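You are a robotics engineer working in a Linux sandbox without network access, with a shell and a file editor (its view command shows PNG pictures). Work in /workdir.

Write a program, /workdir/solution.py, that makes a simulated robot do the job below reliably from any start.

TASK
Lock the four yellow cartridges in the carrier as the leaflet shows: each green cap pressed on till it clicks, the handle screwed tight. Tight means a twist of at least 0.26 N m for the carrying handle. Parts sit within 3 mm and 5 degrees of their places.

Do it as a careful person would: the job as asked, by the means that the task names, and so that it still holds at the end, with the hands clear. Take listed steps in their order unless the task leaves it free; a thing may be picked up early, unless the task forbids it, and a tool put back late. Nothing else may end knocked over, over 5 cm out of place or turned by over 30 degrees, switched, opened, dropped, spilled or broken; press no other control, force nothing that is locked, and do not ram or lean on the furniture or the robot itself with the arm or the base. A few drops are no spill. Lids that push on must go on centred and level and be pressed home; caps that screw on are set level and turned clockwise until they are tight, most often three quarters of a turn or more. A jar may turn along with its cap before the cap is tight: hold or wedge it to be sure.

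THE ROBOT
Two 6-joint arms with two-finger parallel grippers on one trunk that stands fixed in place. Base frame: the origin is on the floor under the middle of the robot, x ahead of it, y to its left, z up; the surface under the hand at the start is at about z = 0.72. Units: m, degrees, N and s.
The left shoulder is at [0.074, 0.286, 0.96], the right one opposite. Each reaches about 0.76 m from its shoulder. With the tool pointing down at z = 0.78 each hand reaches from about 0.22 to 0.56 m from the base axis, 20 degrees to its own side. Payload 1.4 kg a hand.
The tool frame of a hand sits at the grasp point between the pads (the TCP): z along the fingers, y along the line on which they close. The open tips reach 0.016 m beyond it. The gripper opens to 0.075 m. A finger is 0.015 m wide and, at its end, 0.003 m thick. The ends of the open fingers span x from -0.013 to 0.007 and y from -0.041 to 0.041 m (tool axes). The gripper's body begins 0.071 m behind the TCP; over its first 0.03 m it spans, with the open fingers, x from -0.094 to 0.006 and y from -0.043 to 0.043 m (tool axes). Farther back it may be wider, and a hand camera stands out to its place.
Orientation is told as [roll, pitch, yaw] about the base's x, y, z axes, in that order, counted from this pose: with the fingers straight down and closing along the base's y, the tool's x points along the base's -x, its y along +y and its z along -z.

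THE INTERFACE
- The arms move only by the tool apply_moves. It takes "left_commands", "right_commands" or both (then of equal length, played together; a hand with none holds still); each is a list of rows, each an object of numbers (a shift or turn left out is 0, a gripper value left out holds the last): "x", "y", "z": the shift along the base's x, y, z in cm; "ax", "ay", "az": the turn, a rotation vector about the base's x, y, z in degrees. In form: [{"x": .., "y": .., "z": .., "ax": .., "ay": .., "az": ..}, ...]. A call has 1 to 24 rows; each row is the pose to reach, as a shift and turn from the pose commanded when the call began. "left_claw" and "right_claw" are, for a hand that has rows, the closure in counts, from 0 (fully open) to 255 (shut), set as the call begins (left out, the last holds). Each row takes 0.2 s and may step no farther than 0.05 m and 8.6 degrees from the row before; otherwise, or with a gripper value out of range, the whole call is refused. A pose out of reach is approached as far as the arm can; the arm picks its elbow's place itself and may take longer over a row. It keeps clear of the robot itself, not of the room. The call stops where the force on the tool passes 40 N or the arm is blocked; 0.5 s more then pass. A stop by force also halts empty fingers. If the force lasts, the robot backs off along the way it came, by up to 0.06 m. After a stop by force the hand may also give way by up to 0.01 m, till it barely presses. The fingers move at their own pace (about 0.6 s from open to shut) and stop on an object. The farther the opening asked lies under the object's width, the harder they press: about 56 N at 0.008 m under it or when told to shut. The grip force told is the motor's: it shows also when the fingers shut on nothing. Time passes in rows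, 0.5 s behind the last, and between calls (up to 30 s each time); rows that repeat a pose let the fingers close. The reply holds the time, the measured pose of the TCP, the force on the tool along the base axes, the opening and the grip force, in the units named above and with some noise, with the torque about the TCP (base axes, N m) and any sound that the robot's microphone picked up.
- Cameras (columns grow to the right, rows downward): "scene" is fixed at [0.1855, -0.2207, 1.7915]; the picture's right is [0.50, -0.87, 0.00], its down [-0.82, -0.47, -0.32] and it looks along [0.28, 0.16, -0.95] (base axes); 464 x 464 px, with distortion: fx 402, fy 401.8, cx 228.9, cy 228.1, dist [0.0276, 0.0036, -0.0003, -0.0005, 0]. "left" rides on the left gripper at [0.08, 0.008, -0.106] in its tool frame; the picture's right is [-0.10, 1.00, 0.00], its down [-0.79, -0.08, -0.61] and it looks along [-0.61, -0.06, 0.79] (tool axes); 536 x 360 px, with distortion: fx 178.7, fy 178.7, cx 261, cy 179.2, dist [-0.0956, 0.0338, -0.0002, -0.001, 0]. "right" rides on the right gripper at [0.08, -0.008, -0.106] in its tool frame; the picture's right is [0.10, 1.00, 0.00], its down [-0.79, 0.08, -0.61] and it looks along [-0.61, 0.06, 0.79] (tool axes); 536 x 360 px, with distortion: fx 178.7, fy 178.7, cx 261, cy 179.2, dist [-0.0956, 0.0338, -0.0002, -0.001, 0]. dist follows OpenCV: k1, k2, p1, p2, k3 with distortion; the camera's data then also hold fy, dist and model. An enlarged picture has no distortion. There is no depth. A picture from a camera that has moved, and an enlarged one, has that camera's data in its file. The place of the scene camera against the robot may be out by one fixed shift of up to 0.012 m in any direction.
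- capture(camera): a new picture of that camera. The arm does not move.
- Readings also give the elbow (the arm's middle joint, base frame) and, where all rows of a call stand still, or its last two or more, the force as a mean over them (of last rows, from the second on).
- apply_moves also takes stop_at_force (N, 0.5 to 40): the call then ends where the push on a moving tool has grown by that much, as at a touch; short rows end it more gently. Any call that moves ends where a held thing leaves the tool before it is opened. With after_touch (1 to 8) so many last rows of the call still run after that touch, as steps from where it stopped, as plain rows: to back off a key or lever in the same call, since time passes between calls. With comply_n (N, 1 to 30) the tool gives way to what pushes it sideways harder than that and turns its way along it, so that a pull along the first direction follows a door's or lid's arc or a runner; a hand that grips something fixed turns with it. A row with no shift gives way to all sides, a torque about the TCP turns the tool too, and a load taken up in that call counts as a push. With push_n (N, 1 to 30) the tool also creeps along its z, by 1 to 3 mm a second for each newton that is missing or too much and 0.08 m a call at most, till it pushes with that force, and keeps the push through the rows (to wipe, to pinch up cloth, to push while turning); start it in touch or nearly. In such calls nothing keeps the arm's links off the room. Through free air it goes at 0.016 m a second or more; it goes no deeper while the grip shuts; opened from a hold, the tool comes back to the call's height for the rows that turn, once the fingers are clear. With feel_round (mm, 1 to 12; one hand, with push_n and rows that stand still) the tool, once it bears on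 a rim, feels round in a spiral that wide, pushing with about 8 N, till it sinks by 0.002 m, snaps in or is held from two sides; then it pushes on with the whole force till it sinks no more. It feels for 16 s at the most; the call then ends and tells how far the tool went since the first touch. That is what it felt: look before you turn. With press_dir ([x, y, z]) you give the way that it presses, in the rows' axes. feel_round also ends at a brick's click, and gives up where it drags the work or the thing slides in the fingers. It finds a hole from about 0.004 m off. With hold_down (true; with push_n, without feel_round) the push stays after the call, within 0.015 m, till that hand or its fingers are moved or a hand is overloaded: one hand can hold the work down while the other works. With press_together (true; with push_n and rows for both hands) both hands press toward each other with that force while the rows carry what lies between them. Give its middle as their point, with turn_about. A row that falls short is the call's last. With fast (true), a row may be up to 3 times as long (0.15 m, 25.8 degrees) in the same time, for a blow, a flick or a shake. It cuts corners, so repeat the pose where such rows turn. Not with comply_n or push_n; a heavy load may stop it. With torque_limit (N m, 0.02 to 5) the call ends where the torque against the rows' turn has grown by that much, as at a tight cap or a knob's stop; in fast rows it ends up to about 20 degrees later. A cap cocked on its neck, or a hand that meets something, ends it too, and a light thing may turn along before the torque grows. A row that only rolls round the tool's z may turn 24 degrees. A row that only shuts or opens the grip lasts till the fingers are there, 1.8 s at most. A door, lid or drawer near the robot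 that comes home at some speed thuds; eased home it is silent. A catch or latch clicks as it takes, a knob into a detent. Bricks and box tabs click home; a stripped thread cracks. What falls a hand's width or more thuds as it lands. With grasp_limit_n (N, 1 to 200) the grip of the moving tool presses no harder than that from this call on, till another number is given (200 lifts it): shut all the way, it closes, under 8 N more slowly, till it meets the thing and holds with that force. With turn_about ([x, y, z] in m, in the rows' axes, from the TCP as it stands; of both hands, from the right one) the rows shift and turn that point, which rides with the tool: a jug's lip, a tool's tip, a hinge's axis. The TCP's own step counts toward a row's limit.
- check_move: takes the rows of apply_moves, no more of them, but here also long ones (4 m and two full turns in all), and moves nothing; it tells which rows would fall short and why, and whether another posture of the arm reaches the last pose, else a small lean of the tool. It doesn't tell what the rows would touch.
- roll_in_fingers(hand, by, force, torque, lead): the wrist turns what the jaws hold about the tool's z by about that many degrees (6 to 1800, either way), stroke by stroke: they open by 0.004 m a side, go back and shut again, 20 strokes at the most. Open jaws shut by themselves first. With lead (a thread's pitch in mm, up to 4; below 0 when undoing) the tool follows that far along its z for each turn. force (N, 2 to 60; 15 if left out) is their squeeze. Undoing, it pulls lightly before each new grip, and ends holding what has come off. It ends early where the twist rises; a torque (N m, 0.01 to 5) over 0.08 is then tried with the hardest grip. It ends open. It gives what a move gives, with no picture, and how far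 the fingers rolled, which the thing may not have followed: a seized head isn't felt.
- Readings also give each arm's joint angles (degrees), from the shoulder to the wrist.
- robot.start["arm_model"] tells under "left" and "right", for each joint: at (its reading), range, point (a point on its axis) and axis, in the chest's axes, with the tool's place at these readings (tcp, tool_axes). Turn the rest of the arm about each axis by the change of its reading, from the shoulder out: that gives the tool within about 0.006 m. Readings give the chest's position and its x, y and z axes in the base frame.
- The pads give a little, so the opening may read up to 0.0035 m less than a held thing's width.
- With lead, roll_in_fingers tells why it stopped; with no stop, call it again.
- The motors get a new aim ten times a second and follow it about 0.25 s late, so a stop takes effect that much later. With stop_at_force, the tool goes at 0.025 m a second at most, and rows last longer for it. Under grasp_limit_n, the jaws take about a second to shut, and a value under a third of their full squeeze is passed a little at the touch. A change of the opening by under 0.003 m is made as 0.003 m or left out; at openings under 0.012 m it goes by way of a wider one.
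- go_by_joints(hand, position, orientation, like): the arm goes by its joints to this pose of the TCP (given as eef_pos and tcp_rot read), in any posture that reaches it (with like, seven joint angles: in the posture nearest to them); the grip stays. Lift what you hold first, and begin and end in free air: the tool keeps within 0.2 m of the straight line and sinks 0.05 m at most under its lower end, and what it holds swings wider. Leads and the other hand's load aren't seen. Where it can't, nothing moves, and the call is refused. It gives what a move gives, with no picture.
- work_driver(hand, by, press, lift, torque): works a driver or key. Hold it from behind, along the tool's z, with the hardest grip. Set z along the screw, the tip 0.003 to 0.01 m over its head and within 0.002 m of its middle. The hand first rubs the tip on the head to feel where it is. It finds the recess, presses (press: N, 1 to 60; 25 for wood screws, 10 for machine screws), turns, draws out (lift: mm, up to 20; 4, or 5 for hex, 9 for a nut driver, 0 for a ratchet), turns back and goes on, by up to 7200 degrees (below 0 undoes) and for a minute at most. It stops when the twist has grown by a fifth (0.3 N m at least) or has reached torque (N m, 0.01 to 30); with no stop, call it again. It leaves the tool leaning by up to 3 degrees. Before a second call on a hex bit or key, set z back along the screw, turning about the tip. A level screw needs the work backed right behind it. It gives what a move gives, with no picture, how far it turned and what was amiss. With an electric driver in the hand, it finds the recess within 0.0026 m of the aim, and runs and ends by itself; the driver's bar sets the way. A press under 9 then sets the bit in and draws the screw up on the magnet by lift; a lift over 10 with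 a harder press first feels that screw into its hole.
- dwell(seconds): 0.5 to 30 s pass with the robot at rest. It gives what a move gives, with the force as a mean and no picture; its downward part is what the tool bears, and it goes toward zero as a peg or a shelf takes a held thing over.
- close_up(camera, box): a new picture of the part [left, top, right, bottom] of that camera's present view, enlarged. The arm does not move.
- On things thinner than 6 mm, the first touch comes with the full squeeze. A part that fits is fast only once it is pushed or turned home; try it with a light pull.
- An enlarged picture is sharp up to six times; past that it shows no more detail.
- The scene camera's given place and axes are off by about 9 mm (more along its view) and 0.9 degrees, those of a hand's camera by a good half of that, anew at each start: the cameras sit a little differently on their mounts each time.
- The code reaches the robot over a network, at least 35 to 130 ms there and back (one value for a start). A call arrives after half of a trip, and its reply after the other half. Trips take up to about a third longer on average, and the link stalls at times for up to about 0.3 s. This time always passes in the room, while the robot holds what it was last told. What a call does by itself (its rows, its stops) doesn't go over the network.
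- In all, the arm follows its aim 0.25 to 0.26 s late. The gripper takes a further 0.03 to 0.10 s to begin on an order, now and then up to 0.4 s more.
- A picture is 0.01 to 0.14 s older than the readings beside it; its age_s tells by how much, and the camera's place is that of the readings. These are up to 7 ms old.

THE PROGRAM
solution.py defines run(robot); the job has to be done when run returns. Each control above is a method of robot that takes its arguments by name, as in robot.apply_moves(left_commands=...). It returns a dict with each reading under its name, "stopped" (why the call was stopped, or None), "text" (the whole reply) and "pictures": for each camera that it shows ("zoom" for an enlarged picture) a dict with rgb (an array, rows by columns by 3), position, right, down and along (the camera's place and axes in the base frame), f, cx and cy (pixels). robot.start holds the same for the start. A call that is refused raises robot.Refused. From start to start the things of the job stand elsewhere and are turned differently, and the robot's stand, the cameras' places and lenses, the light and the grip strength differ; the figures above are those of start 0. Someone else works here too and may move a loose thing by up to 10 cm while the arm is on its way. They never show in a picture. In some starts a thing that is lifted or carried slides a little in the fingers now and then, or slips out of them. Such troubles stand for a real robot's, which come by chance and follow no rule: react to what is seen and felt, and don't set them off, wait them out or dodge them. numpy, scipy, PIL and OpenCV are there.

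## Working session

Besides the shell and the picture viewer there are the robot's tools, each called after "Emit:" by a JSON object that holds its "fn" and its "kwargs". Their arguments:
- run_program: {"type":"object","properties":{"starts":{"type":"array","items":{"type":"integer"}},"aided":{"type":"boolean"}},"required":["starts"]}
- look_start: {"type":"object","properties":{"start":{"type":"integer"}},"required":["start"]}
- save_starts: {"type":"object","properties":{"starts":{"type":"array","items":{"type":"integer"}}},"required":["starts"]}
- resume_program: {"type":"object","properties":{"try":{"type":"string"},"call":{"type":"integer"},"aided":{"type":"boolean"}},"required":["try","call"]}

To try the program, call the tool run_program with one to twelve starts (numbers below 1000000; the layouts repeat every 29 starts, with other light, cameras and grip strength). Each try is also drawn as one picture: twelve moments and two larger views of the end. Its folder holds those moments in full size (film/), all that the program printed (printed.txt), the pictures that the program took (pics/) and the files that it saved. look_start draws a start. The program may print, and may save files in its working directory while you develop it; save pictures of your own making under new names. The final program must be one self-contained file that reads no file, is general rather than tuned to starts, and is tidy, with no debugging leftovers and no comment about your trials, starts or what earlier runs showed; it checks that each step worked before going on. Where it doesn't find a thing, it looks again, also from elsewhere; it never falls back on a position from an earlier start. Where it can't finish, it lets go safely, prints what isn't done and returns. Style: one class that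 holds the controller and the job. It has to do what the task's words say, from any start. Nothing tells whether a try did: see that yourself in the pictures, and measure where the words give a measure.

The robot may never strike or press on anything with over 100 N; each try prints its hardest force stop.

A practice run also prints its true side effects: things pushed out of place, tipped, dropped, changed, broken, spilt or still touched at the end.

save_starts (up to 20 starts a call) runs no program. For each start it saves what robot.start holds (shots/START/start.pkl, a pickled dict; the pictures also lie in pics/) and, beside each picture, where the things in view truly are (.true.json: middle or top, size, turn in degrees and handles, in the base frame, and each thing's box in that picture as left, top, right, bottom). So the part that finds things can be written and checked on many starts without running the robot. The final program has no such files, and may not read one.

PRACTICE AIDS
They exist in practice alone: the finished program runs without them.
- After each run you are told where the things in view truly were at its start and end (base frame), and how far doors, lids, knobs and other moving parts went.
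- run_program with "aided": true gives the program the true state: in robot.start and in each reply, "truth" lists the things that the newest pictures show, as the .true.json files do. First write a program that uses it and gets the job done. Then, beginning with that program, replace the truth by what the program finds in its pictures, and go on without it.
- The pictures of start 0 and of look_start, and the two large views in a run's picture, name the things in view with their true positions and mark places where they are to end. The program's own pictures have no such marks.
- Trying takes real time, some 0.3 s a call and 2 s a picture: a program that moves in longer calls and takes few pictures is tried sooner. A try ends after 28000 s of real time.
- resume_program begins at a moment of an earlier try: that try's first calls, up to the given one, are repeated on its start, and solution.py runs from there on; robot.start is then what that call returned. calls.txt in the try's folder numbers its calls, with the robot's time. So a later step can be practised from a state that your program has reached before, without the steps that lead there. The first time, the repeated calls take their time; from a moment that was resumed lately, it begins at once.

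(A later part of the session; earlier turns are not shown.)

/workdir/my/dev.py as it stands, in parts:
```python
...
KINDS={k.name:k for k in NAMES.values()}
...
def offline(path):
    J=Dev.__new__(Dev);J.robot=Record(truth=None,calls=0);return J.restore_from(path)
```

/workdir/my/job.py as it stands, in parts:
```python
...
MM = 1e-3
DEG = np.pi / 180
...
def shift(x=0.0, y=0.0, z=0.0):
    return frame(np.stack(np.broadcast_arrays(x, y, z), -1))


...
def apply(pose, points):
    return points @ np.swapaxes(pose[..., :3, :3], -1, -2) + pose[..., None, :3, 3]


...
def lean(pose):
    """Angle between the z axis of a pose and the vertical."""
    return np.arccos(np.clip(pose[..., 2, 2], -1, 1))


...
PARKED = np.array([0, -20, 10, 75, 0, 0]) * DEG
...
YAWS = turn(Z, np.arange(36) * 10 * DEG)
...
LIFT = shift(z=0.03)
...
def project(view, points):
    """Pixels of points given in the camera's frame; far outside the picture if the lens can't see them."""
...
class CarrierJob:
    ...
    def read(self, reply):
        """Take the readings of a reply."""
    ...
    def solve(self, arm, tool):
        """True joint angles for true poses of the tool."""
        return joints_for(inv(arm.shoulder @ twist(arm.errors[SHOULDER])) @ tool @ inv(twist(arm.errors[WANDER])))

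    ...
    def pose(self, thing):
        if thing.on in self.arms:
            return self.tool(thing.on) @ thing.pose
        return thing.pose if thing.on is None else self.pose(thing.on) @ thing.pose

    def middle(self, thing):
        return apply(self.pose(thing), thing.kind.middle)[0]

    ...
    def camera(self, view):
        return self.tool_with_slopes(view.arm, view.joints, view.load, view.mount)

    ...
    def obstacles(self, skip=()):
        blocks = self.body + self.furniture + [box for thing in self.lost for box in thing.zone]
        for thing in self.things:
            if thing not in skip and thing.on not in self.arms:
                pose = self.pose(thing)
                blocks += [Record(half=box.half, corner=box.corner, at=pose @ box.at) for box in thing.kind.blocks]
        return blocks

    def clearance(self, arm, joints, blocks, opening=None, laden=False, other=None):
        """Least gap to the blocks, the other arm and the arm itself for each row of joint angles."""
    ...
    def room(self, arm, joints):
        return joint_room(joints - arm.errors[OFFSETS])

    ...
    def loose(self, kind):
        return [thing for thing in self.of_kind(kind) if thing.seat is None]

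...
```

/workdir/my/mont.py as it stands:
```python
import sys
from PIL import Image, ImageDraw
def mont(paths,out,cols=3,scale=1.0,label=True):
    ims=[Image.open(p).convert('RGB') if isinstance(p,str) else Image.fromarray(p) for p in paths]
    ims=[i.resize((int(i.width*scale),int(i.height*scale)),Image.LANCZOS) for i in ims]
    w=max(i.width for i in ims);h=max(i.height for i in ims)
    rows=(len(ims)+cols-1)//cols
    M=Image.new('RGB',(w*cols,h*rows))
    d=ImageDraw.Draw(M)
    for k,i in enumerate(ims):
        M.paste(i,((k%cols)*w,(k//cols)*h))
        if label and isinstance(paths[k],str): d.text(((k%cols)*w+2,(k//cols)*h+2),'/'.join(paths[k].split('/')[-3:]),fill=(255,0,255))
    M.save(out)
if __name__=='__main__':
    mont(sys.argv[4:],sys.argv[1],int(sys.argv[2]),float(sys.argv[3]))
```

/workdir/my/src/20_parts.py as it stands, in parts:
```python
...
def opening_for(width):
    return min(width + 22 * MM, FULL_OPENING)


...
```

```bash
cd /workdir/runs/031_start8; grep -v " sink \| sunk " log.txt | cut -c1-200 | awk 'NR<=400' | grep -v "at grasp" | sed -n 1,140p
```

```text
SURVEY []
saved at0026 cpu 9
#26 t44 PLAN cartridge at[285.7 362.7 820.1] left cost 0.1 w65 tilt 20 -> seat[390.3 -25.2 741.6] lean 0
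  #30 t60 look cartridge m0.78 p0.88 err[0.4 1.6 1.4] true[-66.  345.   -0.5] tilt 0.2/0 yaw 122.0
  #33 t62 look cartridge m0.76 p0.89 err[0.6 1.3 1.5] true[-66.  345.   -0.5] tilt 0.2/0 yaw 122.0
  #42 t70 look cartridge m0.73 p0.90 err[-0.1  2.1  1.8] true[-66.  345.   37.5] tilt 0.3/0 yaw 122.0 hand[ 49.5   0.2 129.1]
  #46 t79 look cartridge m0.71 p0.91 err[-0.2 -0.9  2.5] true[ 47.  -45.   50.5] tilt 4.8/5 yaw 58.0 hand[ 50.4   0.2 128.8]
   #53 t90 press at[ 1.5  0.9 13.1] lean[-0.5 -0.1] F[ 2.6 -1.1  6.8]
   #54 t92 press at[1.6 1.6 8. ] lean[-0.5 -0.2] F[-1.3 -0.4  7.4]
   #55 t93 press at[1.3 1.9 3.7] lean[-0.4 -0.4] F[-2.2  0.4 11.7]
   #56 t94 press at[2.6 0.1 3.8] lean[-0.8 -0.1] F[ 1.7 -1.8 18.5]
  #61 t99 look cartridge m0.69 p0.84 err[ 0.4 -0.2 -0.4] true[ 39.  -40.    8.5] tilt 0.4/1 yaw 58.0
#61 t99 SEATED cartridge err[ 0.8 -0.2 -1. ] true[ 39.  -40.    8.5] tilt 0.2/1 yaw 58.0
saved at0061 cpu 15
#61 t99 PLAN cartridge at[386.7 197.3 820.2] left cost 0.3 w65 tilt 40 -> seat[391.   54.7 741.6] lean 0
  #64 t104 look cartridge m0.81 p0.90 err[1.  0.1 1.4] true[ 35.  182.   -0.5] tilt 0.1/0 yaw 152.0
  #70 t109 look cartridge m0.75 p0.90 err[ 0.9 -0.   1.4] true[ 35.  182.   -0.5] tilt 0.1/0 yaw 152.0 BAD yoke plate 0.43/7/p0.89
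  #78 t117 look cartridge m0.78 p0.91 err[0.9 0.7 0.6] true[ 36.  181.   40.5] tilt 0.4/0 yaw 151.0 hand[ 89.7  -0.3 105.2]
  #81 t122 look cartridge m0.77 p0.89 err[ 0.  -0.3  1.3] true[42.  48.  48.5] tilt 5.4/6 yaw 71.0 hand[ 89.5  -0.2 105. ]
   #93 t141 press at[ 0.3 -0.9  1.8] lean[-0.2 -0. ] F[ 2.1 -1.2 11.3]
   #94 t143 press at[-0.8 -2.5  1.9] lean[-0.1 -0.1] F[-0.9  0.5 11.1]
  #99 t147 look cartridge m0.86 p0.89 err[ 0.3  0.1 -0.7] true[40.  40.   8.5] tilt 0.5/0 yaw 73.0
#99 t147 SEATED cartridge err[-0.   0.  -1.1] true[40.  40.   8.5] tilt 0.1/0 yaw 73.0
saved at0099 cpu 19
#99 t147 PLAN cartridge at[202.3 134.4 820.4] left cost 0.2 w65 tilt 30 -> seat[310.1  55.  741.7] lean 0
  #102 t154 look cartridge m0.84 p0.60 err[0.3 0.8 1.4] true[-148.   119.    -0.5] tilt 0.2/0 yaw 110.0 BAD handle 0.35/23/p0.01
  #105 t156 look cartridge m0.80 p0.60 err[0.3 0.7 1.5] true[-148.   119.    -0.5] tilt 0.2/0 yaw 110.0 BAD handle 0.14/14/p0.00
  #109 t161 RECONSIDERED handle 0.30->0.68 err[ 26.9 -23.   -2. ] true[ 121.  -186.   -11.5] tilt 100.8/103 yaw 178.0
  #110 t161 look cartridge m0.77 p0.81 err[0.6 0.8 0.6] true[-147.   119.    36.5] tilt 0.5/0 yaw 111.0 hand[ 76.2  -0.7 127.8]
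#112 t164 GONE handle 0.11/23 err[ 25.  -21.7  -2. ] true[ 121.  -186.   -11.5] tilt 100.8/103 yaw 178.0
  #113 t164 look cartridge m0.61 p0.88 err[-0.8  0.5  1.3] true[-46.   45.   48.5] tilt 6.0/6 yaw 100.0 hand[ 75.4  -0.4 128. ]
   #126 t188 press at[-5.3  4.4  9.5] lean[ 0.4 -0.3] F[-0.4  0.  10.7]
   #127 t189 press at[-4.8  4.2  9.3] lean[ 0.3 -0.6] F[-0.2 -0.1 14.5]
   #128 t190 press at[-4.4  5.2  7.4] lean[ 0.4 -0.9] F[-1.5  0.5 17.3]
   #129 t191 press at[-6.3  6.2  2. ] lean[ 0.6 -1.1] F[ 0.7 -0.4 20.5]
   #130 t193 press at[-5.2  7.5 -3.1] lean[ 0.6 -1.4] F[-1.3  0.3 23. ]
  #135 t198 look cartridge m0.55 p0.86 err[ 0.3 -0.4 -1. ] true[-40.   41.    8.5] tilt 0.4/1 yaw 100.0
#135 t198 SEATED cartridge err[ 0.1 -0.9 -1.3] true[-40.   41.    8.5] tilt 0.2/1 yaw 100.0
saved at0135 cpu 25
#135 t198 PLAN cartridge at[464.8 332.  820.1] left cost 1.3 w65 tilt 10 -> seat[312.  -24.8 742.1] lean 0
  #138 t203 look cartridge m0.90 p0.90 err[-0.1  1.2  1. ] true[112.  316.   -0.5] tilt 0.2/0 yaw 179.0
  #142 t206 look cartridge m0.86 p0.91 err[-0.4  1.2  1. ] true[112.  316.   -0.5] tilt 0.2/0 yaw 179.0
  #147 t211 look cartridge m0.82 p0.93 err[-0.3  1.  -0.1] true[111.  317.   34.5] tilt 0.9/1 yaw 179.0 hand[ 25.   -0.9 136.1]
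  #151 t226 look cartridge m0.32 p0.90 err[-1.9 -0.6  0.5] true[-45.  -50.   53.5] tilt 4.8/5 yaw 33.0 hand[ 25.3  -0.8 135.8]
  #151 t226 RECONSIDERED cartridge 0.32->0.67 err[-0.3  0.4  2.5] true[-45.  -50.   53.5] tilt 5.3/5 yaw 33.0
   #161 t240 press at[ 1.1  1.3 13.1] lean[-0.6 -0.4] F[-6.1  6.8  4.4]
   #162 t242 press at[ 0.6  0.8 12.8] lean[-0.6 -0.3] F[-4.4  4.5  9.2]
   #163 t243 press at[ 1.5  0.7 12.5] lean[-0.5 -0.2] F[-1.8 -1.5 15.9]
   #164 t244 press at[1.1 1.1 7.9] lean[-0.4 -0.3] F[ 0.1 -1.1 16.3]
   #165 t245 press at[1.2 1.4 3.1] lean[-0.3 -0.5] F[ 0.7 -3.5 20.1]
   #166 t246 press at[0.2 3.1 1. ] lean[-0.2 -0.7] F[-1.9  1.5 26.1]
  #171 t251 look cartridge m0.42 p0.77 err[ 0.4 -0.3 -1.1] true[-40.  -40.    8.5] tilt 0.2/0 yaw 34.0 BAD carrier 0.17/45/p0.47
#171 t251 SEATED cartridge err[ 0.4 -0.4 -1.1] true[-40.  -40.    8.5] tilt 0.2/0 yaw 34.0
saved at0171 cpu 33
#171 t251 PLAN yoke plate at[ 380.8 -320.5  753.2] right cost 0.8 w30 tilt 20 -> seat[351.3  16.9 914.6] lean 0
  #176 t261 look yoke plate m0.96 p0.98 err[-1.5 -2.2  0.6] true[  30. -335.   12.] tilt 0.1/0 yaw -90.0
  #181 t264 look yoke plate m0.97 p0.98 err[-1.5 -1.9  0.6] true[  30. -335.   12.] tilt 0.1/0 yaw -90.0
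  #186 t269 look yoke plate m0.98 p0.97 err[-1.6 -1.8  0.5] true[  33. -336.   50.] tilt 0.0/0 yaw -90.0 hand[ 6.  -0.1 23.2]
  #189 t275 look yoke plate m0.93 p0.97 err[-0.2 -1.7 -0.1] true[ -2.  -1. 231.] tilt 0.8/1 yaw 0.0 hand[ 6.1 -0.3 23. ]
  #197 t284 PECK aim[0. 0.] touched[-0.7 -0.1] h35.9
  #204 t292 PECK aim[0.5 0. ] touched[0.8 1.3] h36.1
  #223 t313 look yoke plate m0.73 p0.94 err[ 0.5 -0.5  0.4] true[ -1.   0. 180.] tilt 0.2/0 yaw 0.0
#223 t313 SEATED yoke plate err[ 0.9  0.1 -0. ] true[ -1.   0. 180.] tilt 0.1/0 yaw 0.0
saved at0223 cpu 36
#223 t313 PLAN cap at[ 351.1 -209.8  743.9] right cost 1.6 w23 tilt 15 -> seat[312.1 -24.2 923.6] lean 0
  #226 t322 look cap m0.92 p0.94 err[-0.9  0.1  0.4] true[   0. -225.    0.] tilt 0.1/0 yaw 145.0
  #232 t327 look cap m0.97 p0.89 err[-0.8 -0.7  0.4] true[   0. -225.    0.] tilt 0.1/0 yaw 145.0
  #238 t332 look cap m0.95 p0.94 err[ 0.  -0.3 -0.8] true[   1. -224.   38.] tilt 0.7/0 yaw 144.0 hand[ 3.6  0.4 24.3]
  #241 t335 look cap m0.85 p1.00 err[ 0.5  1.  -0.7] true[-43. -42. 219.] tilt 0.6/1 yaw 169.0 hand[ 3.9  0.2 24. ]
   #248 t344 press at[0.5 0.6 1.3] lean[-0.5 -0.2] F[0.2 1.  8.5]
   #249 t345 press at[0.9 0.9 1. ] lean[-0.5 -0.4] F[ 0.1  1.1 11.2]
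   !! #250 {'heard': 'snap'}
   #250 t346 press at[1.1 1.2 0.5] lean[-0.4 -0.4] F[ 2.5  1.8 14.8]
  #255 t351 look cap m0.53 p1.00 err[-0.3  0.4  0.3] true[-40. -40. 189.] tilt 0.2/0 yaw 168.0
#255 t351 SEATED cap err[-0.3  0.3 -0. ] true[-40. -40. 189.] tilt 0.1/0 yaw 168.0
saved at0255 cpu 43
#255 t351 PLAN cap at[ 266.5 -164.3  743.8] left cost 1.7 w23 tilt 15 -> seat[311.8  56.  923.5] lean 0
  #260 t363 look cap m1.00 p0.93 err[-0.2 -0.1  0.2] true[ -85. -180.    0.] tilt 0.0/0 yaw 38.0
  #263 t365 look cap m1.00 p0.95 err[-0.4 -0.3  0.2] true[ -85. -180.    0.] tilt 0.0/0 yaw 38.0
  #269 t370 look cap m1.00 p0.96 err[-0.8 -0.6 -0.5] true[ -86. -175.   31.] tilt 0.9/1 yaw 39.0 hand[ 4.4  0.6 23.1] BAD handle 0.30/10/p0.68
  #272 t375 look cap m0.59 p1.00 err[-0.  -0.5 -0.1] true[-40.  39. 216.] tilt 0.3/0 yaw 64.0 hand[ 4.4  0.7 22.8]
  #272 t375 RECONSIDERED cap 0.59->0.78 err[-1.7  2.3  3.2] true[-40.  39. 216.] tilt 4.8/0 yaw 64.0
  #279 t384 PECK aim[0. 0.] touched[-0.1 -0.3] h6.8
  #287 t393 PECK aim[0.2 1.5] touched[2.  1.5] h6.6
   #296 t403 press at[-0.5  1.   3.3] lean[-0.4  0.3] F[ 3.8 -3.3  7.3]
   #297 t404 press at[-0.6  1.3  2.9] lean[-0.4  0.2] F[-1.7  1.3  9.3]
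   #298 t406 press at[-0.9  0.7  3.1] lean[-0.6  0.2] F[ 2.7 -1.3 15.8]
   #299 t407 press at[0.3 1.9 2.7] lean[-0.6 -0.2] F[-0.4 -0.9 18.9]
   #300 t408 press at[-0.4  2.8  2.2] lean[-0.5 -0.5] F[-0.8 -0.3 21. ]
   #301 t409 press at[-1.   4.  -3.1] lean[ 0.1 -1. ] F[-0.7 -0.3 21.8]
   #302 t410 press at[-0.7  4.  -3.7] lean[-0.2 -1.1] F[-0.7 -1.3 25.5]
   #303 t411 press at[-0.3  3.6 -3.9] lean[-0.4 -1. ] F[ 0.3 -1.1 30.6]
   #304 t412 press at[-0.5  3.6 -4.2] lean[-0.6 -0.9] F[ 0.4  0.3 32.6]
   !! #305 {'stopped': 'stopped in row 3 (left hand): the force on the tool passed its limit at 40 N (the readings are from after the stop); the commanded pose is now the measured one', 'heard': 'snap
   #305 t413 press at[ 3.9 -2.6  6.2] lean[-2.3  1.2] F[-0.4  1.4  5. ]
  #310 t417 look cap m0.44 p1.00 err[-0.9  0.4 -0. ] true[-39.  40. 189.] tilt 0.1/0 yaw 66.0
#310 t417 SEATED cap err[-1.   0.3 -0.1] true[-39.  40. 189.] tilt 0.1/0 yaw 66.0
saved at0310 cpu 50
#310 t417 PLAN cap at[392.8 -98.8 743.8] right cost 2.7 w23 tilt 35 -> seat[391.9  55.  923.6] lean 0
  #315 t426 look cap m0.97 p0.96 err[-0.4 -0.4  0.1] true[  41. -114.    0.] tilt 0.0/0 yaw -126.0
  #320 t430 look cap m0.94 p0.95 err[-0.1 -0.9  0.1] true[  41. -114.    0.] tilt 0.0/0 yaw -126.0
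  #327 t436 look cap m0.72 p0.88 err[-0.2 -0.8 -0.3] true[  37. -115.   35.] tilt 0.5/1 yaw -126.0 hand[ 6.8 -0.4 20.9]
  #330 t442 look cap m0.70 p0.90 err[ 0.5 -0.7  0.6] true[ 38.  38. 219.] tilt 0.6/1 yaw -176.0 hand[ 7.2 -0.1 20.7]
  #330 t442 RECONSIDERED cap 0.70->0.89 err[-1.1 -1.8  1.3] true[ 38.  38. 219.] tilt 0.8/1 yaw -176.0
   #340 t454 press at[0.3 1.5 1.2] lean[-0.3  0.1] F[-0.9  0.   6.6]
   #341 t456 press at[1.6 0.5 1.5] lean[-0.4 -0. ] F[ 2.6  4.1 10.6]
   #342 t457 press at[0.3 0.3 0.7] lean[-0.   0.3] F[-2.4 -3.  13.2]
   !! #343 {'heard': 'snap'}
   #343 t458 press at[-2.2 -0.1 -0.6] lean[-0.1  0.5] F[ 0.6  1.2 17.7]
  #348 t464 look cap m0.98 p0.96 err[-0.  -0.1 -0. ] true[ 40.  40. 189.] tilt 0.5/0 yaw -175.0
#348 t464 SEATED cap err[-0.1  0.1 -0. ] true[ 40.  40. 189.] tilt 0.1/0 yaw -175.0
saved at0348 cpu 55
#348 t464 SETBACK no cap can be grasped
  #349 t464 look
#349 t464 SETBACK no cap can be grasped
  #350 t464 look
#350 t464 SETBACK no cap can be grasped
  #351 t464 look
#351 t464 SETBACK no cap can be grasped
saved end cpu 93
```

```bash
cd /workdir/runs/031_start0; grep -v " sink \| sunk \| press " log.txt | cut -c1-200 | tail -42
```

```text
  #70 t108 look cartridge m0.78 p0.93 err[1.5 1.6 1.1] true[-132.   182.    -0.5] tilt 0.1/0 yaw 93.0
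  #72 t110 at grasp miss[0.6 0.3 0.9]
  #76 t113 look cartridge m0.75 p0.94 err[0.4 1.2 1.2] true[-131.   184.    36.5] tilt 0.2/0 yaw 93.0 hand[106.7   0.2  87.7]
  #79 t119 look cartridge m0.78 p0.95 err[1.2 3.6 1.9] true[ 47.  -52.   54.5] tilt 5.1/6 yaw 123.0 hand[106.3   0.2  88. ]
  #100 t146 look cartridge m0.56 p0.91 err[-0.1  1.5  0.1] true[ 40.  -41.    8.5] tilt 0.5/0 yaw 124.0 BAD cartridge 0.17/15/p0.56
#100 t146 SEATED cartridge err[ 0.  1. -1.] true[ 40.  -41.    8.5] tilt 0.1/0 yaw 124.0
saved at0100 cpu 17
#100 t146 PLAN cartridge at[547.1 338.7 820.6] left cost 0.1 w65 tilt 30 -> seat[422.9   3.  742.1] lean 0
  #104 t153 look cartridge m0.80 p0.95 err[-1.9  2.1  1.3] true[ 85.  373.   -0.5] tilt 0.2/0 yaw -17.0
  #107 t155 look cartridge m0.79 p0.95 err[-2.4  1.8  1.3] true[ 85.  373.   -0.5] tilt 0.2/0 yaw -17.0
  #111 t159 at grasp miss[0.4 0.9 0.3]
  #115 t162 look cartridge m0.79 p0.96 err[-2.   1.6  0.6] true[ 84.  373.   33.5] tilt 0.3/0 yaw -17.0 hand[ 74.   -0.2 128.4]
  #118 t166 look cartridge m0.46 p0.95 err[-1.1  1.6  2.4] true[-45.   48.   52.5] tilt 5.6/5 yaw -52.0 hand[ 74.3  -0.2 128.2]
  #138 t194 look cartridge m0.56 p0.91 err[ 0.5  0.2 -1.4] true[-41.   40.    8.5] tilt 0.4/1 yaw -53.0
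#138 t194 SEATED cartridge err[ 0.9 -0.1 -1.2] true[-41.   40.    8.5] tilt 0.1/1 yaw -53.0
saved at0138 cpu 21
#138 t194 PLAN cartridge at[715.1 212.4 752.3] left cost 5.6 w65 tilt 40 -> seat[423.3 -76.7 742.4] lean 0
#140 t199 GONE cartridge 0.03/49 err[-29.5   1.8  -1.7] true[271.  247.  -76.5] tilt 90.1/90 yaw 90.0
  #140 t199 look
#140 t199 SETBACK the cartridge isn't where it was
  #141 t199 look
#144 t208 SEARCH lost []
#144 t208 PLAN cartridge at[727.7 210.5 752.9] left cost 10.5 w65 tilt 130 -> stop[377.5 373.6 768. ] lean 90
  #147 t215 look cartridge m0.55 p0.21 err[-0.2  0.7 -0.9] true[271.  247.  -76.5] tilt 90.0/90 yaw 90.0
#153 t220 GONE cartridge 0.10/66 err[-0.2  0.7 -0.9] true[271.  247.  -76.5] tilt 90.0/90 yaw 90.0
  #153 t220 look
#153 t220 SETBACK the cartridge isn't where it was
  #154 t220 look
#157 t228 SEARCH lost []
#157 t228 PLAN cartridge at[729.9 208.9 752.9] left cost 10.5 w65 tilt 130 -> stop[377.5 373.6 768. ] lean 90
  #160 t236 look cartridge m0.47 p0.19 err[ 0.3  0.  -1. ] true[271.  247.  -76.5] tilt 90.0/90 yaw 90.0
#166 t241 GONE cartridge 0.08/65 err[ 0.3  0.  -1. ] true[271.  247.  -76.5] tilt 90.0/90 yaw 90.0
  #166 t241 look
#166 t241 SETBACK the cartridge isn't where it was
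  #167 t241 look
#170 t249 SEARCH lost []
#170 t249 PLAN cartridge at[732.  207.9 752.9] left cost 10.8 w65 tilt 130 -> stop[346.4 257.5 768. ] lean 90
  #173 t256 look cartridge m0.53 p0.21 err[ 0.7 -0.2 -1. ] true[271.  247.  -76.5] tilt 90.0/90 yaw 90.0
#176 t259 GONE cartridge 0.10/69 err[ 0.7 -0.2 -1. ] true[271.  247.  -76.5] tilt 90.0/90 yaw 90.0
  #176 t259 look
#176 t259 SETBACK the cartridge isn't where it was
saved end cpu 43
```

```bash
cd /workdir/my; cat > mo.py <<'EOF'
"""mo.py RUN cols scale n n n -> a.png"""
import cv2,numpy as np,glob,sys,os
if os.path.exists('/workdir/my/a.png'): os.remove('/workdir/my/a.png')
d=glob.glob(f'/workdir/runs/{sys.argv[1]}*')[0];c=int(sys.argv[2]);k=float(sys.argv[3]);names=[int(n) for n in sys.argv[4:]]
have=[int(f[-8:-4]) for f in glob.glob(d+'/o[0-9]*.jpg')];names=[min(have,key=lambda h:abs(h-n)) for n in names]
ims=[cv2.resize(cv2.imread(f'{d}/o{n:04d}.jpg'),(int(536*k),int(360*k)),interpolation=cv2.INTER_CUBIC) for n in names]
for im,n in zip(ims,names): cv2.putText(im,str(n),(5,20),0,0.7,(0,255,255),2)
while len(ims)%c: ims.append(0*ims[0])
cv2.imwrite('/workdir/my/a.png',np.vstack([np.hstack(ims[i:i+c]) for i in range(0,len(ims),c)]))
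EOF
python3 mo.py 031_start0 2 1.5 140 146 147 153
```

```text
(no output)
```

View /workdir/my/a.png

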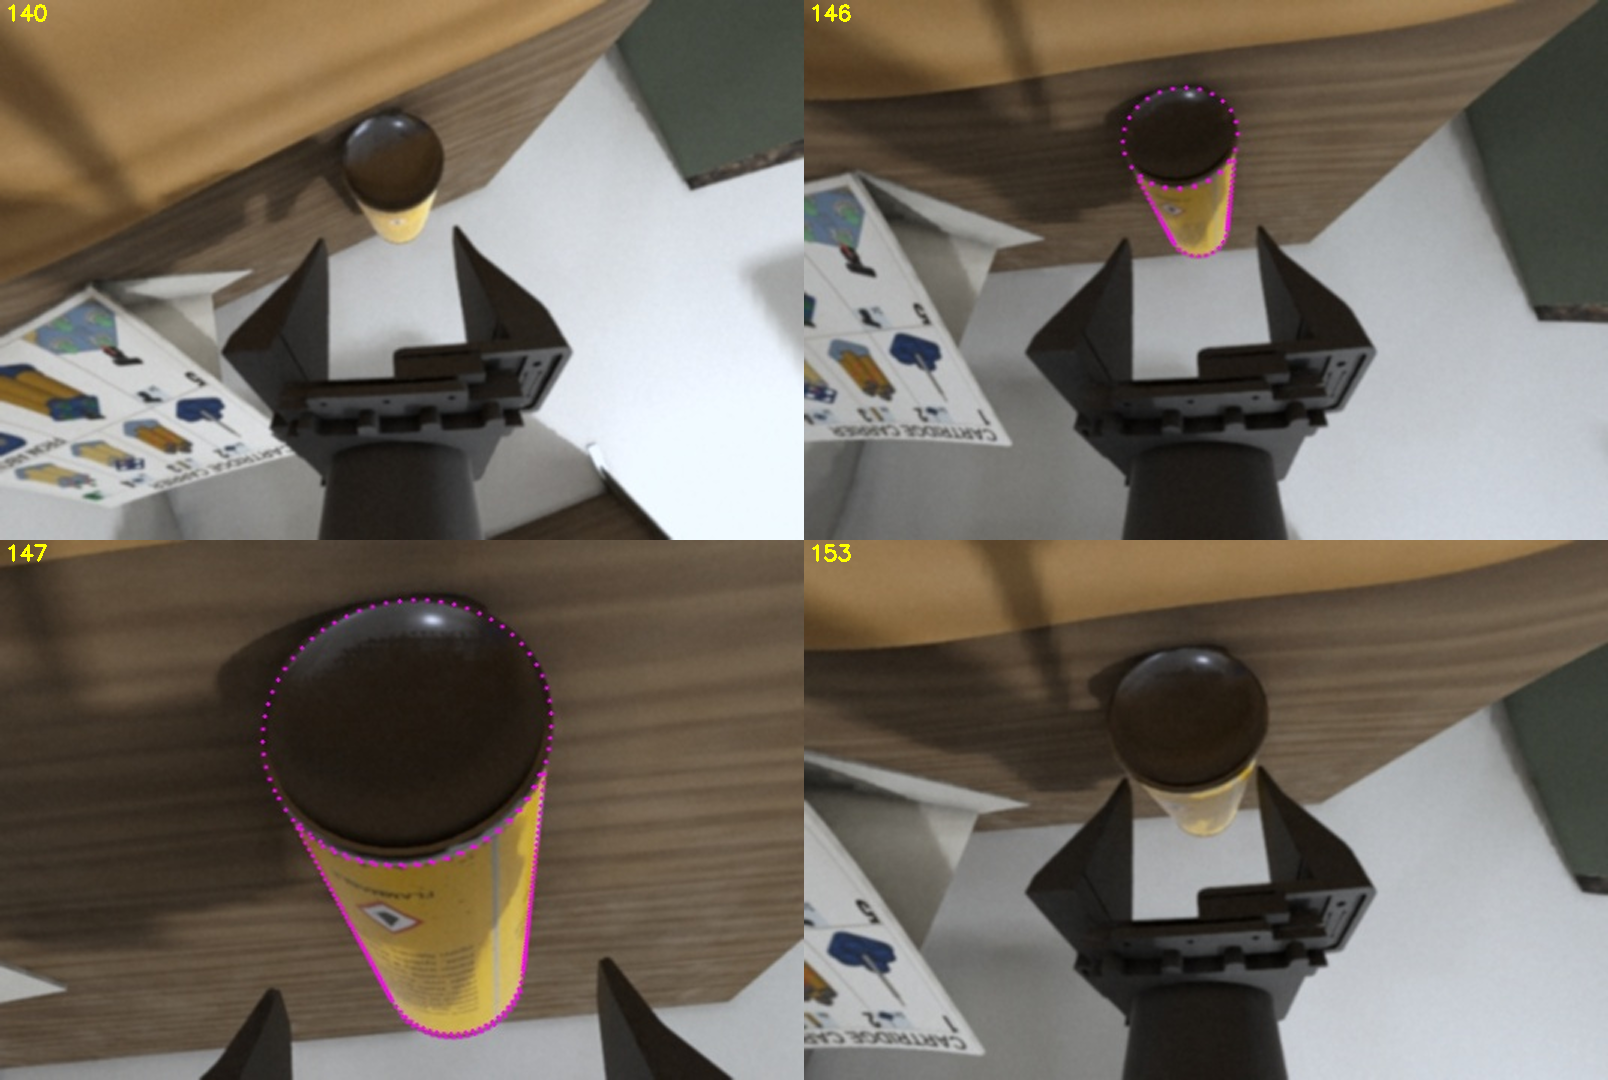

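```bash
cd /workdir/my; python3 mo.py 031_start8 2 1.6 101 109 271 272
```

```text
(no output)
```

View /workdir/my/a.png

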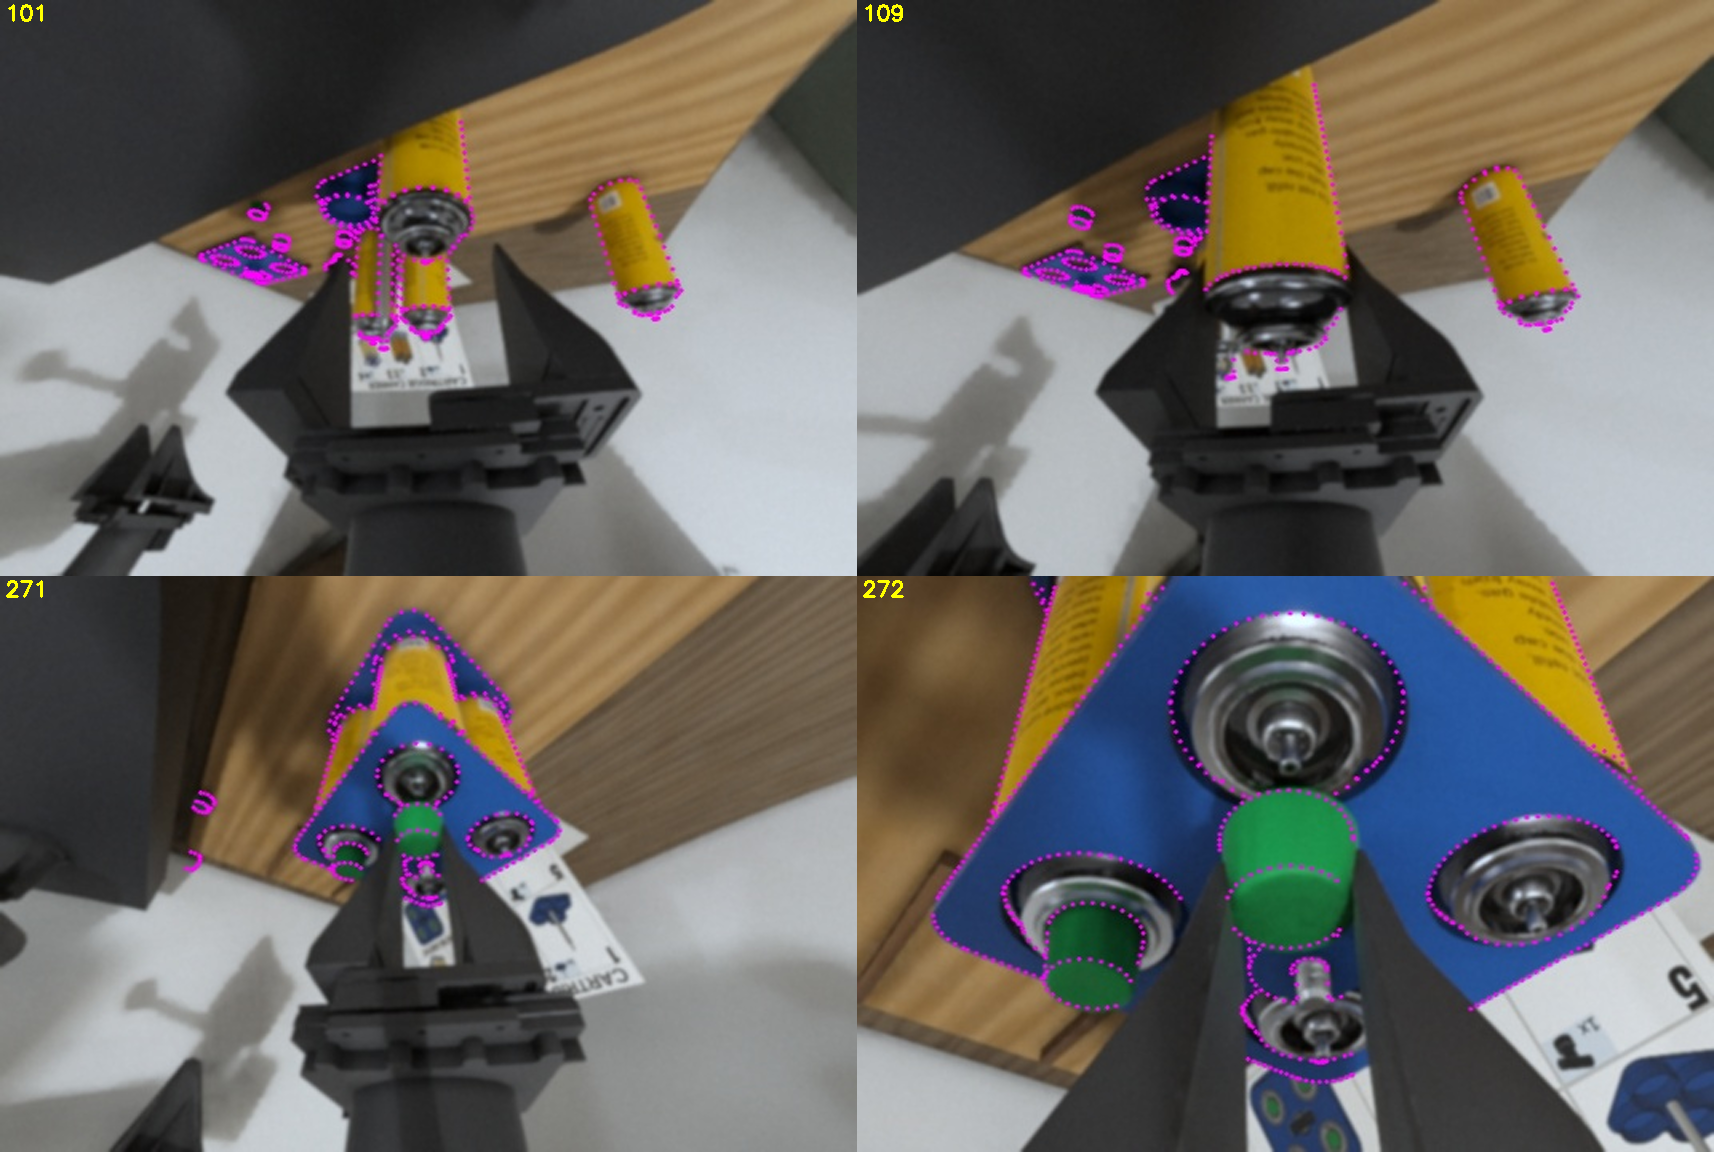

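```bash
cd /workdir/my; python3 - <<'EOF'
import cv2,numpy as np
np.set_printoptions(precision=2,suppress=True,linewidth=200)
def ch(n,pts):
    im=cv2.imread(f'/workdir/runs/031_start0/o{n:04d}.jpg')[...,::-1].astype(float)
    for name,(x,y) in pts.items():
        r,g,b=im[y-1:y+2,x-1:x+2].mean((0,1));t=r+g+b+12
        print(n,name,np.array([r,g,b]).round(),'warm %.3f leafy %.3f'%((r-b)/t,(g-(r+b)/2)/t))
ch(153,{'side1':(255,172),'side2':(270,180),'side3':(285,172),'side4':(268,192),'side5':(240,168),'table':(350,100),'board':(250,30),'floor':(420,200),'base':(255,120),'leaflet':(120,220)})
ch(140,{'side1':(255,148),'side2':(275,148),'side3':(268,157),'table':(330,80),'board':(150,50),'floor':(420,200)})
EOF
ls ../shots | tr '\n' ' '; ls *.py
```

```text
153 side1 [138. 119.  87.] warm 0.146 leafy 0.018
153 side2 [143. 127. 101.] warm 0.110 leafy 0.014
153 side3 [145. 133. 119.] warm 0.065 leafy 0.003
153 side4 [177. 158. 115.] warm 0.134 leafy 0.025
153 side5 [115. 103.  79.] warm 0.119 leafy 0.019
153 table [96. 79. 61.] warm 0.140 leafy 0.004
153 board [140. 111.  71.] warm 0.206 leafy 0.016
153 floor [183. 187. 190.] warm -0.012 leafy 0.001
153 base [37. 28. 18.] warm 0.203 leafy 0.012
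153 leaflet [130. 130. 128.] warm 0.005 leafy 0.003
140 side1 [202. 175. 118.] warm 0.167 leafy 0.030
140 side2 [233. 206. 131.] warm 0.175 leafy 0.042
140 side3 [220. 196. 128.] warm 0.165 leafy 0.040
140 table [122. 106.  85.] warm 0.115 leafy 0.006
140 board [168. 135.  90.] warm 0.193 leafy 0.015
140 floor [223. 228. 234.] warm -0.016 leafy -0.001
0 1 10 11 12 13 14 15 16 17 18 19 2 3 4 5 6 7 8 9 ba.py
build.py
cams.py
dev.py
dims.py
dry.py
e1.py
e2.py
e3.py
err.py
err2.py
job.py
kin0.py
lib.py
mo.py
mont.py
ortho.py
pick_survey.py
run_all.py
sfm.py
sub.py
t_bias.py
t_bias2.py
t_col.py
t_col2.py
t_crop.py
t_find.py
t_h.py
t_h2.py
t_leaf.py
t_plan.py
t_plat.py
t_plat2.py
t_r2.py
t_r3.py
t_route.py
t_stiff.py
t_stroke.py
t_why.py
t_wire.py
vis.py
x_yoke.py
```

```bash
cd /workdir/my; cat t_why.py; cat > t_w2.py <<'EOF'
from dev import *
import dev; dev.log=lambda *a:None
J=offline(sys.argv[1]);kind=KINDS[sys.argv[2]]
for t in J.loose(kind):
    print('at',J.middle(t)*1000)
    tools=(J.pose(t)@YAWS[:,None]@kind.grasps)[kind.yaws]
    for arm in J.arms:
        T=tools.reshape(-1,4,4);W=np.tile(kind.widths,len(tools));back=kind.approach
        st=np.stack([T,LIFT@T,T@shift(z=-.4*back),T@shift(z=-back)],1);q=J.solve(arm,st);room=J.room(arm,q).min(1)
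        ok=np.flatnonzero((room>-4*DEG)&(T[:,2,2]<.2))
        if not len(ok): print(arm.name,'no reach',room.max()/DEG);continue
        B=J.obstacles([t]);g=np.array([[J.clearance(arm,q[i],[b],opening_for(W[i]),other=PARKED).min() for b in B] for i in ok[:400]])
        for k in np.argsort(-np.minimum(g.min(1)/MM,room[ok[:400]]/DEG))[:6]:
            i=ok[k];print(arm.name,f'tilt {180-lean(T[i])/DEG:.0f} head {np.arctan2(T[i,1,2],T[i,0,2])/DEG:.0f} room {room[i]/DEG:.1f} gap {g[k].min()*1000:.1f} box {g[k].argmin()}',q[i,0]/DEG)
EOF
python3 t_w2.py ../runs/031_start8/end.pkl cap
```

```text
from t_plan import *
def why(J,t):
    k=t.kind;tools=(t.pose@YAWS[:,None]@k.grasps)[k.yaws].reshape(-1,4,4);tools=tools[tools[:,2,2]<0.2];o=[]
    for a in J.arms:
        st=np.stack([tools,shift(z=0.03)@tools,tools@shift(z=-0.4*k.approach),tools@shift(z=-k.approach)],-3);q=J.solve(a,st);ok=J.room(a,q).min(-1)>0
        s=f'{a.name[0]} reach {ok.sum()}'
        if ok.any():
            B=J.obstacles([t]);G=np.array([(J.clearance(a,q[ok].reshape(-1,6),[b],0.05 if k is CAP else 0.075).reshape(-1,4)-np.array([0,2,2,5])*MM).min(1) for b in B])
            i=G.min(0).argmax();s+=f' best gap {G.min(0)[i]*1000:.1f} by block {G[:,i].argmin()} tilt {180-lean(tools[ok][i])/DEG:.0f}'
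        o.append(s)
    return o
for n in range(20):
    J=scene(n);c=J.carrier.pose[:3,3]
    cans=J.of_kind(CARTRIDGE)
    J.things=[t for t in J.things if not(t.kind is CARTRIDGE and lean(t.pose)<0.5)]
    for t in J.things:
        if t.kind is YOKE: pass
    for t in J.things:
        if t.kind in (CAP,HANDLE) or t.kind is CARTRIDGE and lean(t.pose)>0.5:
            for f in range(1+(t.kind is HANDLE)):
                if f: t.pose=frame(apply(t.pose,HANDLE.middle)[0])@turn(Z,np.pi)@frame(-apply(t.pose,HANDLE.middle)[0])@t.pose
                e=J.efforts(t,Record(pose=t.pose,hover=0.03,period=t.kind.period))
                if not np.isfinite(e).any(): print(n,c[:2].round(3).tolist(),t.kind.name,J.middle(t).round(3).tolist(),'axis',t.pose[:3,2].round(1).tolist(),why(J,t))
at [ 175.1 -266.9  743.8]
left tilt 40 head -140 room 2.5 gap -10.8 box 0 [ -63.5   74.5  -35.    39.8  -39.3 -108. ]
left tilt 20 head -140 room 0.7 gap -11.0 box 0 [ -68.3   75.4  -48.6   57.2  -19.7 -109.8]
left tilt 25 head -140 room 1.4 gap -11.1 box 0 [ -67.    74.1  -43.6   52.2  -24.6 -109.1]
left tilt 30 head -140 room 1.9 gap -11.2 box 0 [ -65.8   73.6  -39.9   47.9  -29.5 -108.5]
left tilt 35 head -140 room 2.3 gap -11.3 box 0 [ -64.6   73.6  -37.1   43.9  -34.4 -108.2]
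left tilt 40 head -140 room 2.4 gap -11.3 box 0 [ -63.6   74.1  -35.    40.1  -39.3 -108.1]
right tilt 40 head -130 room 26.9 gap -13.1 box 0 [ 36.8  45.2  38.2  46.5  -8.  -10.3]
right tilt 15 head -130 room 20.4 gap -13.2 box 0 [ 32.6  18.8  60.5  25.7  -4.  -16.8]
right tilt 20 head -130 room 24.8 gap -13.4 box 0 [ 33.8  24.1  56.1  29.7  -5.  -15.3]
right tilt 25 head -130 room 29.2 gap -13.4 box 0 [ 34.7  29.2  51.7  33.9  -5.9 -13.9]
right tilt 30 head -130 room 33.6 gap -13.5 box 0 [ 35.5  34.4  47.3  38.2  -6.7 -12.7]
right tilt 45 head -130 room 22.3 gap -13.5 box 0 [37.3 49.4 34.1 51.4 -8.6 -9.3]
```

```bash
cd /workdir/my; python3 - <<'EOF'
s=open('t_w2.py').read()
s=s.replace("g=np.array([[J.clearance(arm,q[i],[b],opening_for(W[i]),other=PARKED).min() for b in B] for i in ok[:400]])","g=np.zeros((len(ok),len(B)))\n        for w in set(W[ok]):\n            m=W[ok]==w;g[m]=np.array([(J.clearance(arm,q[ok[m]].reshape(-1,6),[b],opening_for(w),other=PARKED).reshape(-1,4)-np.array([0,2,2,5])*MM).min(1) for b in B]).T").replace('ok[:400]','ok')
open('t_w2.py','w').write(s)
EOF
python3 t_w2.py ../runs/031_start8/end.pkl cap; python3 - <<'EOF'
import cv2,numpy as np,glob
f=sorted(glob.glob('/workdir/runs/031_start8/film/*'));print(f[:20])
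EOF
```

```text
at [ 175.1 -266.9  743.8]
left tilt 50 head -140 room 1.8 gap -12.6 box 0 [ -61.8   76.7  -32.4   32.3  -49.2 -108.6]
left tilt 40 head -140 room 2.5 gap -12.8 box 0 [ -63.5   74.5  -35.    39.8  -39.3 -108. ]
left tilt 20 head -140 room 0.7 gap -13.0 box 0 [ -68.3   75.4  -48.6   57.2  -19.7 -109.8]
left tilt 25 head -140 room 1.4 gap -13.1 box 0 [ -67.    74.1  -43.6   52.2  -24.6 -109.1]
left tilt 30 head -140 room 1.9 gap -13.2 box 0 [ -65.8   73.6  -39.9   47.9  -29.5 -108.5]
left tilt 45 head -140 room 2.3 gap -13.2 box 0 [ -62.7   75.   -33.4   36.3  -44.3 -108.2]
right tilt 20 head -180 room 26.2 gap 1.2 box 0 [ 9.6 24.9 54.8 30.8  3.4  9.2]
right tilt 25 head -180 room 30.7 gap 1.0 box 0 [ 9.1 30.1 50.2 35.1  4.   8.3]
right tilt 30 head -180 room 33.0 gap 0.9 box 0 [ 8.6 35.2 45.7 39.5  4.5  7.6]
right tilt 35 head -180 room 29.1 gap 0.9 box 0 [ 8.2 40.2 41.3 44.   4.9  6.8]
right tilt 15 head 170 room 20.7 gap -2.8 box 0 [ 5.9 19.1 60.2 25.9  4.2 15.5]
right tilt 40 head -180 room 25.1 gap -2.9 box 5 [ 7.9 45.3 36.8 48.4  5.2  6.1]
['/workdir/runs/031_start8/film/00_0s.png', '/workdir/runs/031_start8/film/01_29s.png', '/workdir/runs/031_start8/film/02_64s.png', '/workdir/runs/031_start8/film/03_87s.png', '/workdir/runs/031_start8/film/04_111s.png', '/workdir/runs/031_start8/film/05_140s.png', '/workdir/runs/031_start8/film/06_164s.png', '/workdir/runs/031_start8/film/07_206s.png', '/workdir/runs/031_start8/film/08_261s.png', '/workdir/runs/031_start8/film/09_324s.png', '/workdir/runs/031_start8/film/10_403s.png', '/workdir/runs/031_start8/film/11_494s.png']
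```

View /workdir/runs/031_start8/film.png

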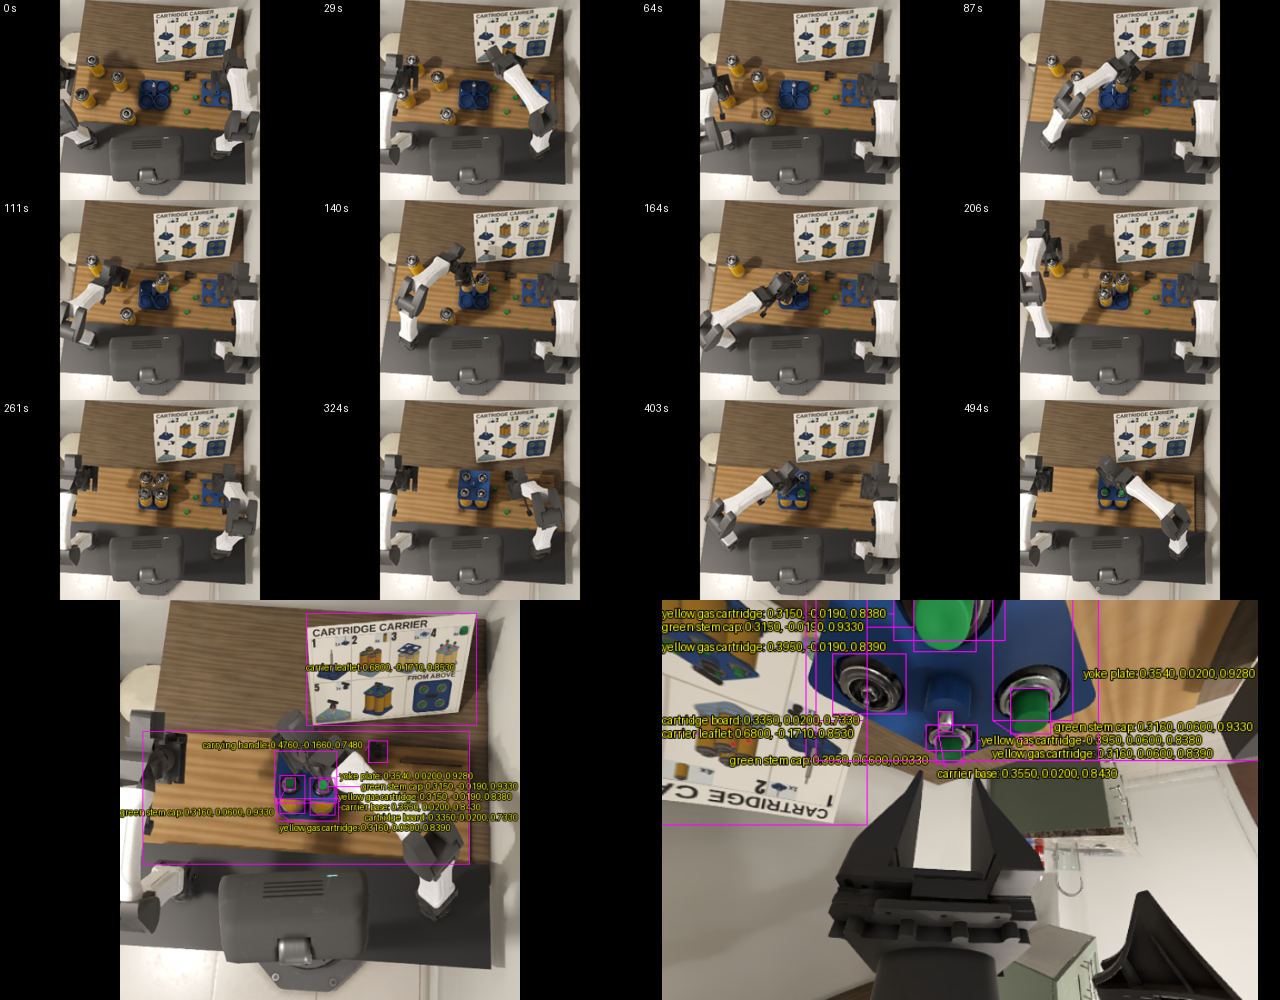

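```bash
cd /workdir/my; cat > t_plat3.py <<'EOF'
from dev import *
import dev; dev.log=lambda *a:None
ims=[]
for f,side in (('at0310',0),('at0255',1)):
    J=offline(f'/workdir/runs/031_start8/{f}.pkl');v=J.arms[side].view;cam=J.camera(v)[0]
    im=cv2.resize((np.clip(v.image/255,0,1)**0.55*255).astype(np.uint8),None,fx=1.7,fy=1.7,interpolation=cv2.INTER_CUBIC)
    ys=np.linspace(-.5,.5,120)
    for (x,z),c in (((.165,.86),(255,0,255)),((.15,.86),(0,255,255)),((.165,.72),(255,0,0)),((.15,.72),(0,255,0)),((.135,.72),(255,255,0))):
        P=apply(inv(cam),np.c_[x+0*ys,ys,z+0*ys]);P=P[P[:,2]>.03]
        for u in project(v,P): cv2.circle(im,tuple((u*1.7).round().astype(int)),1,c,-1)
    ims.append(im)
cv2.imwrite('a.png',np.hstack(ims)[...,::-1])
EOF
python3 t_plat3.py
```

```text
(no output)
```

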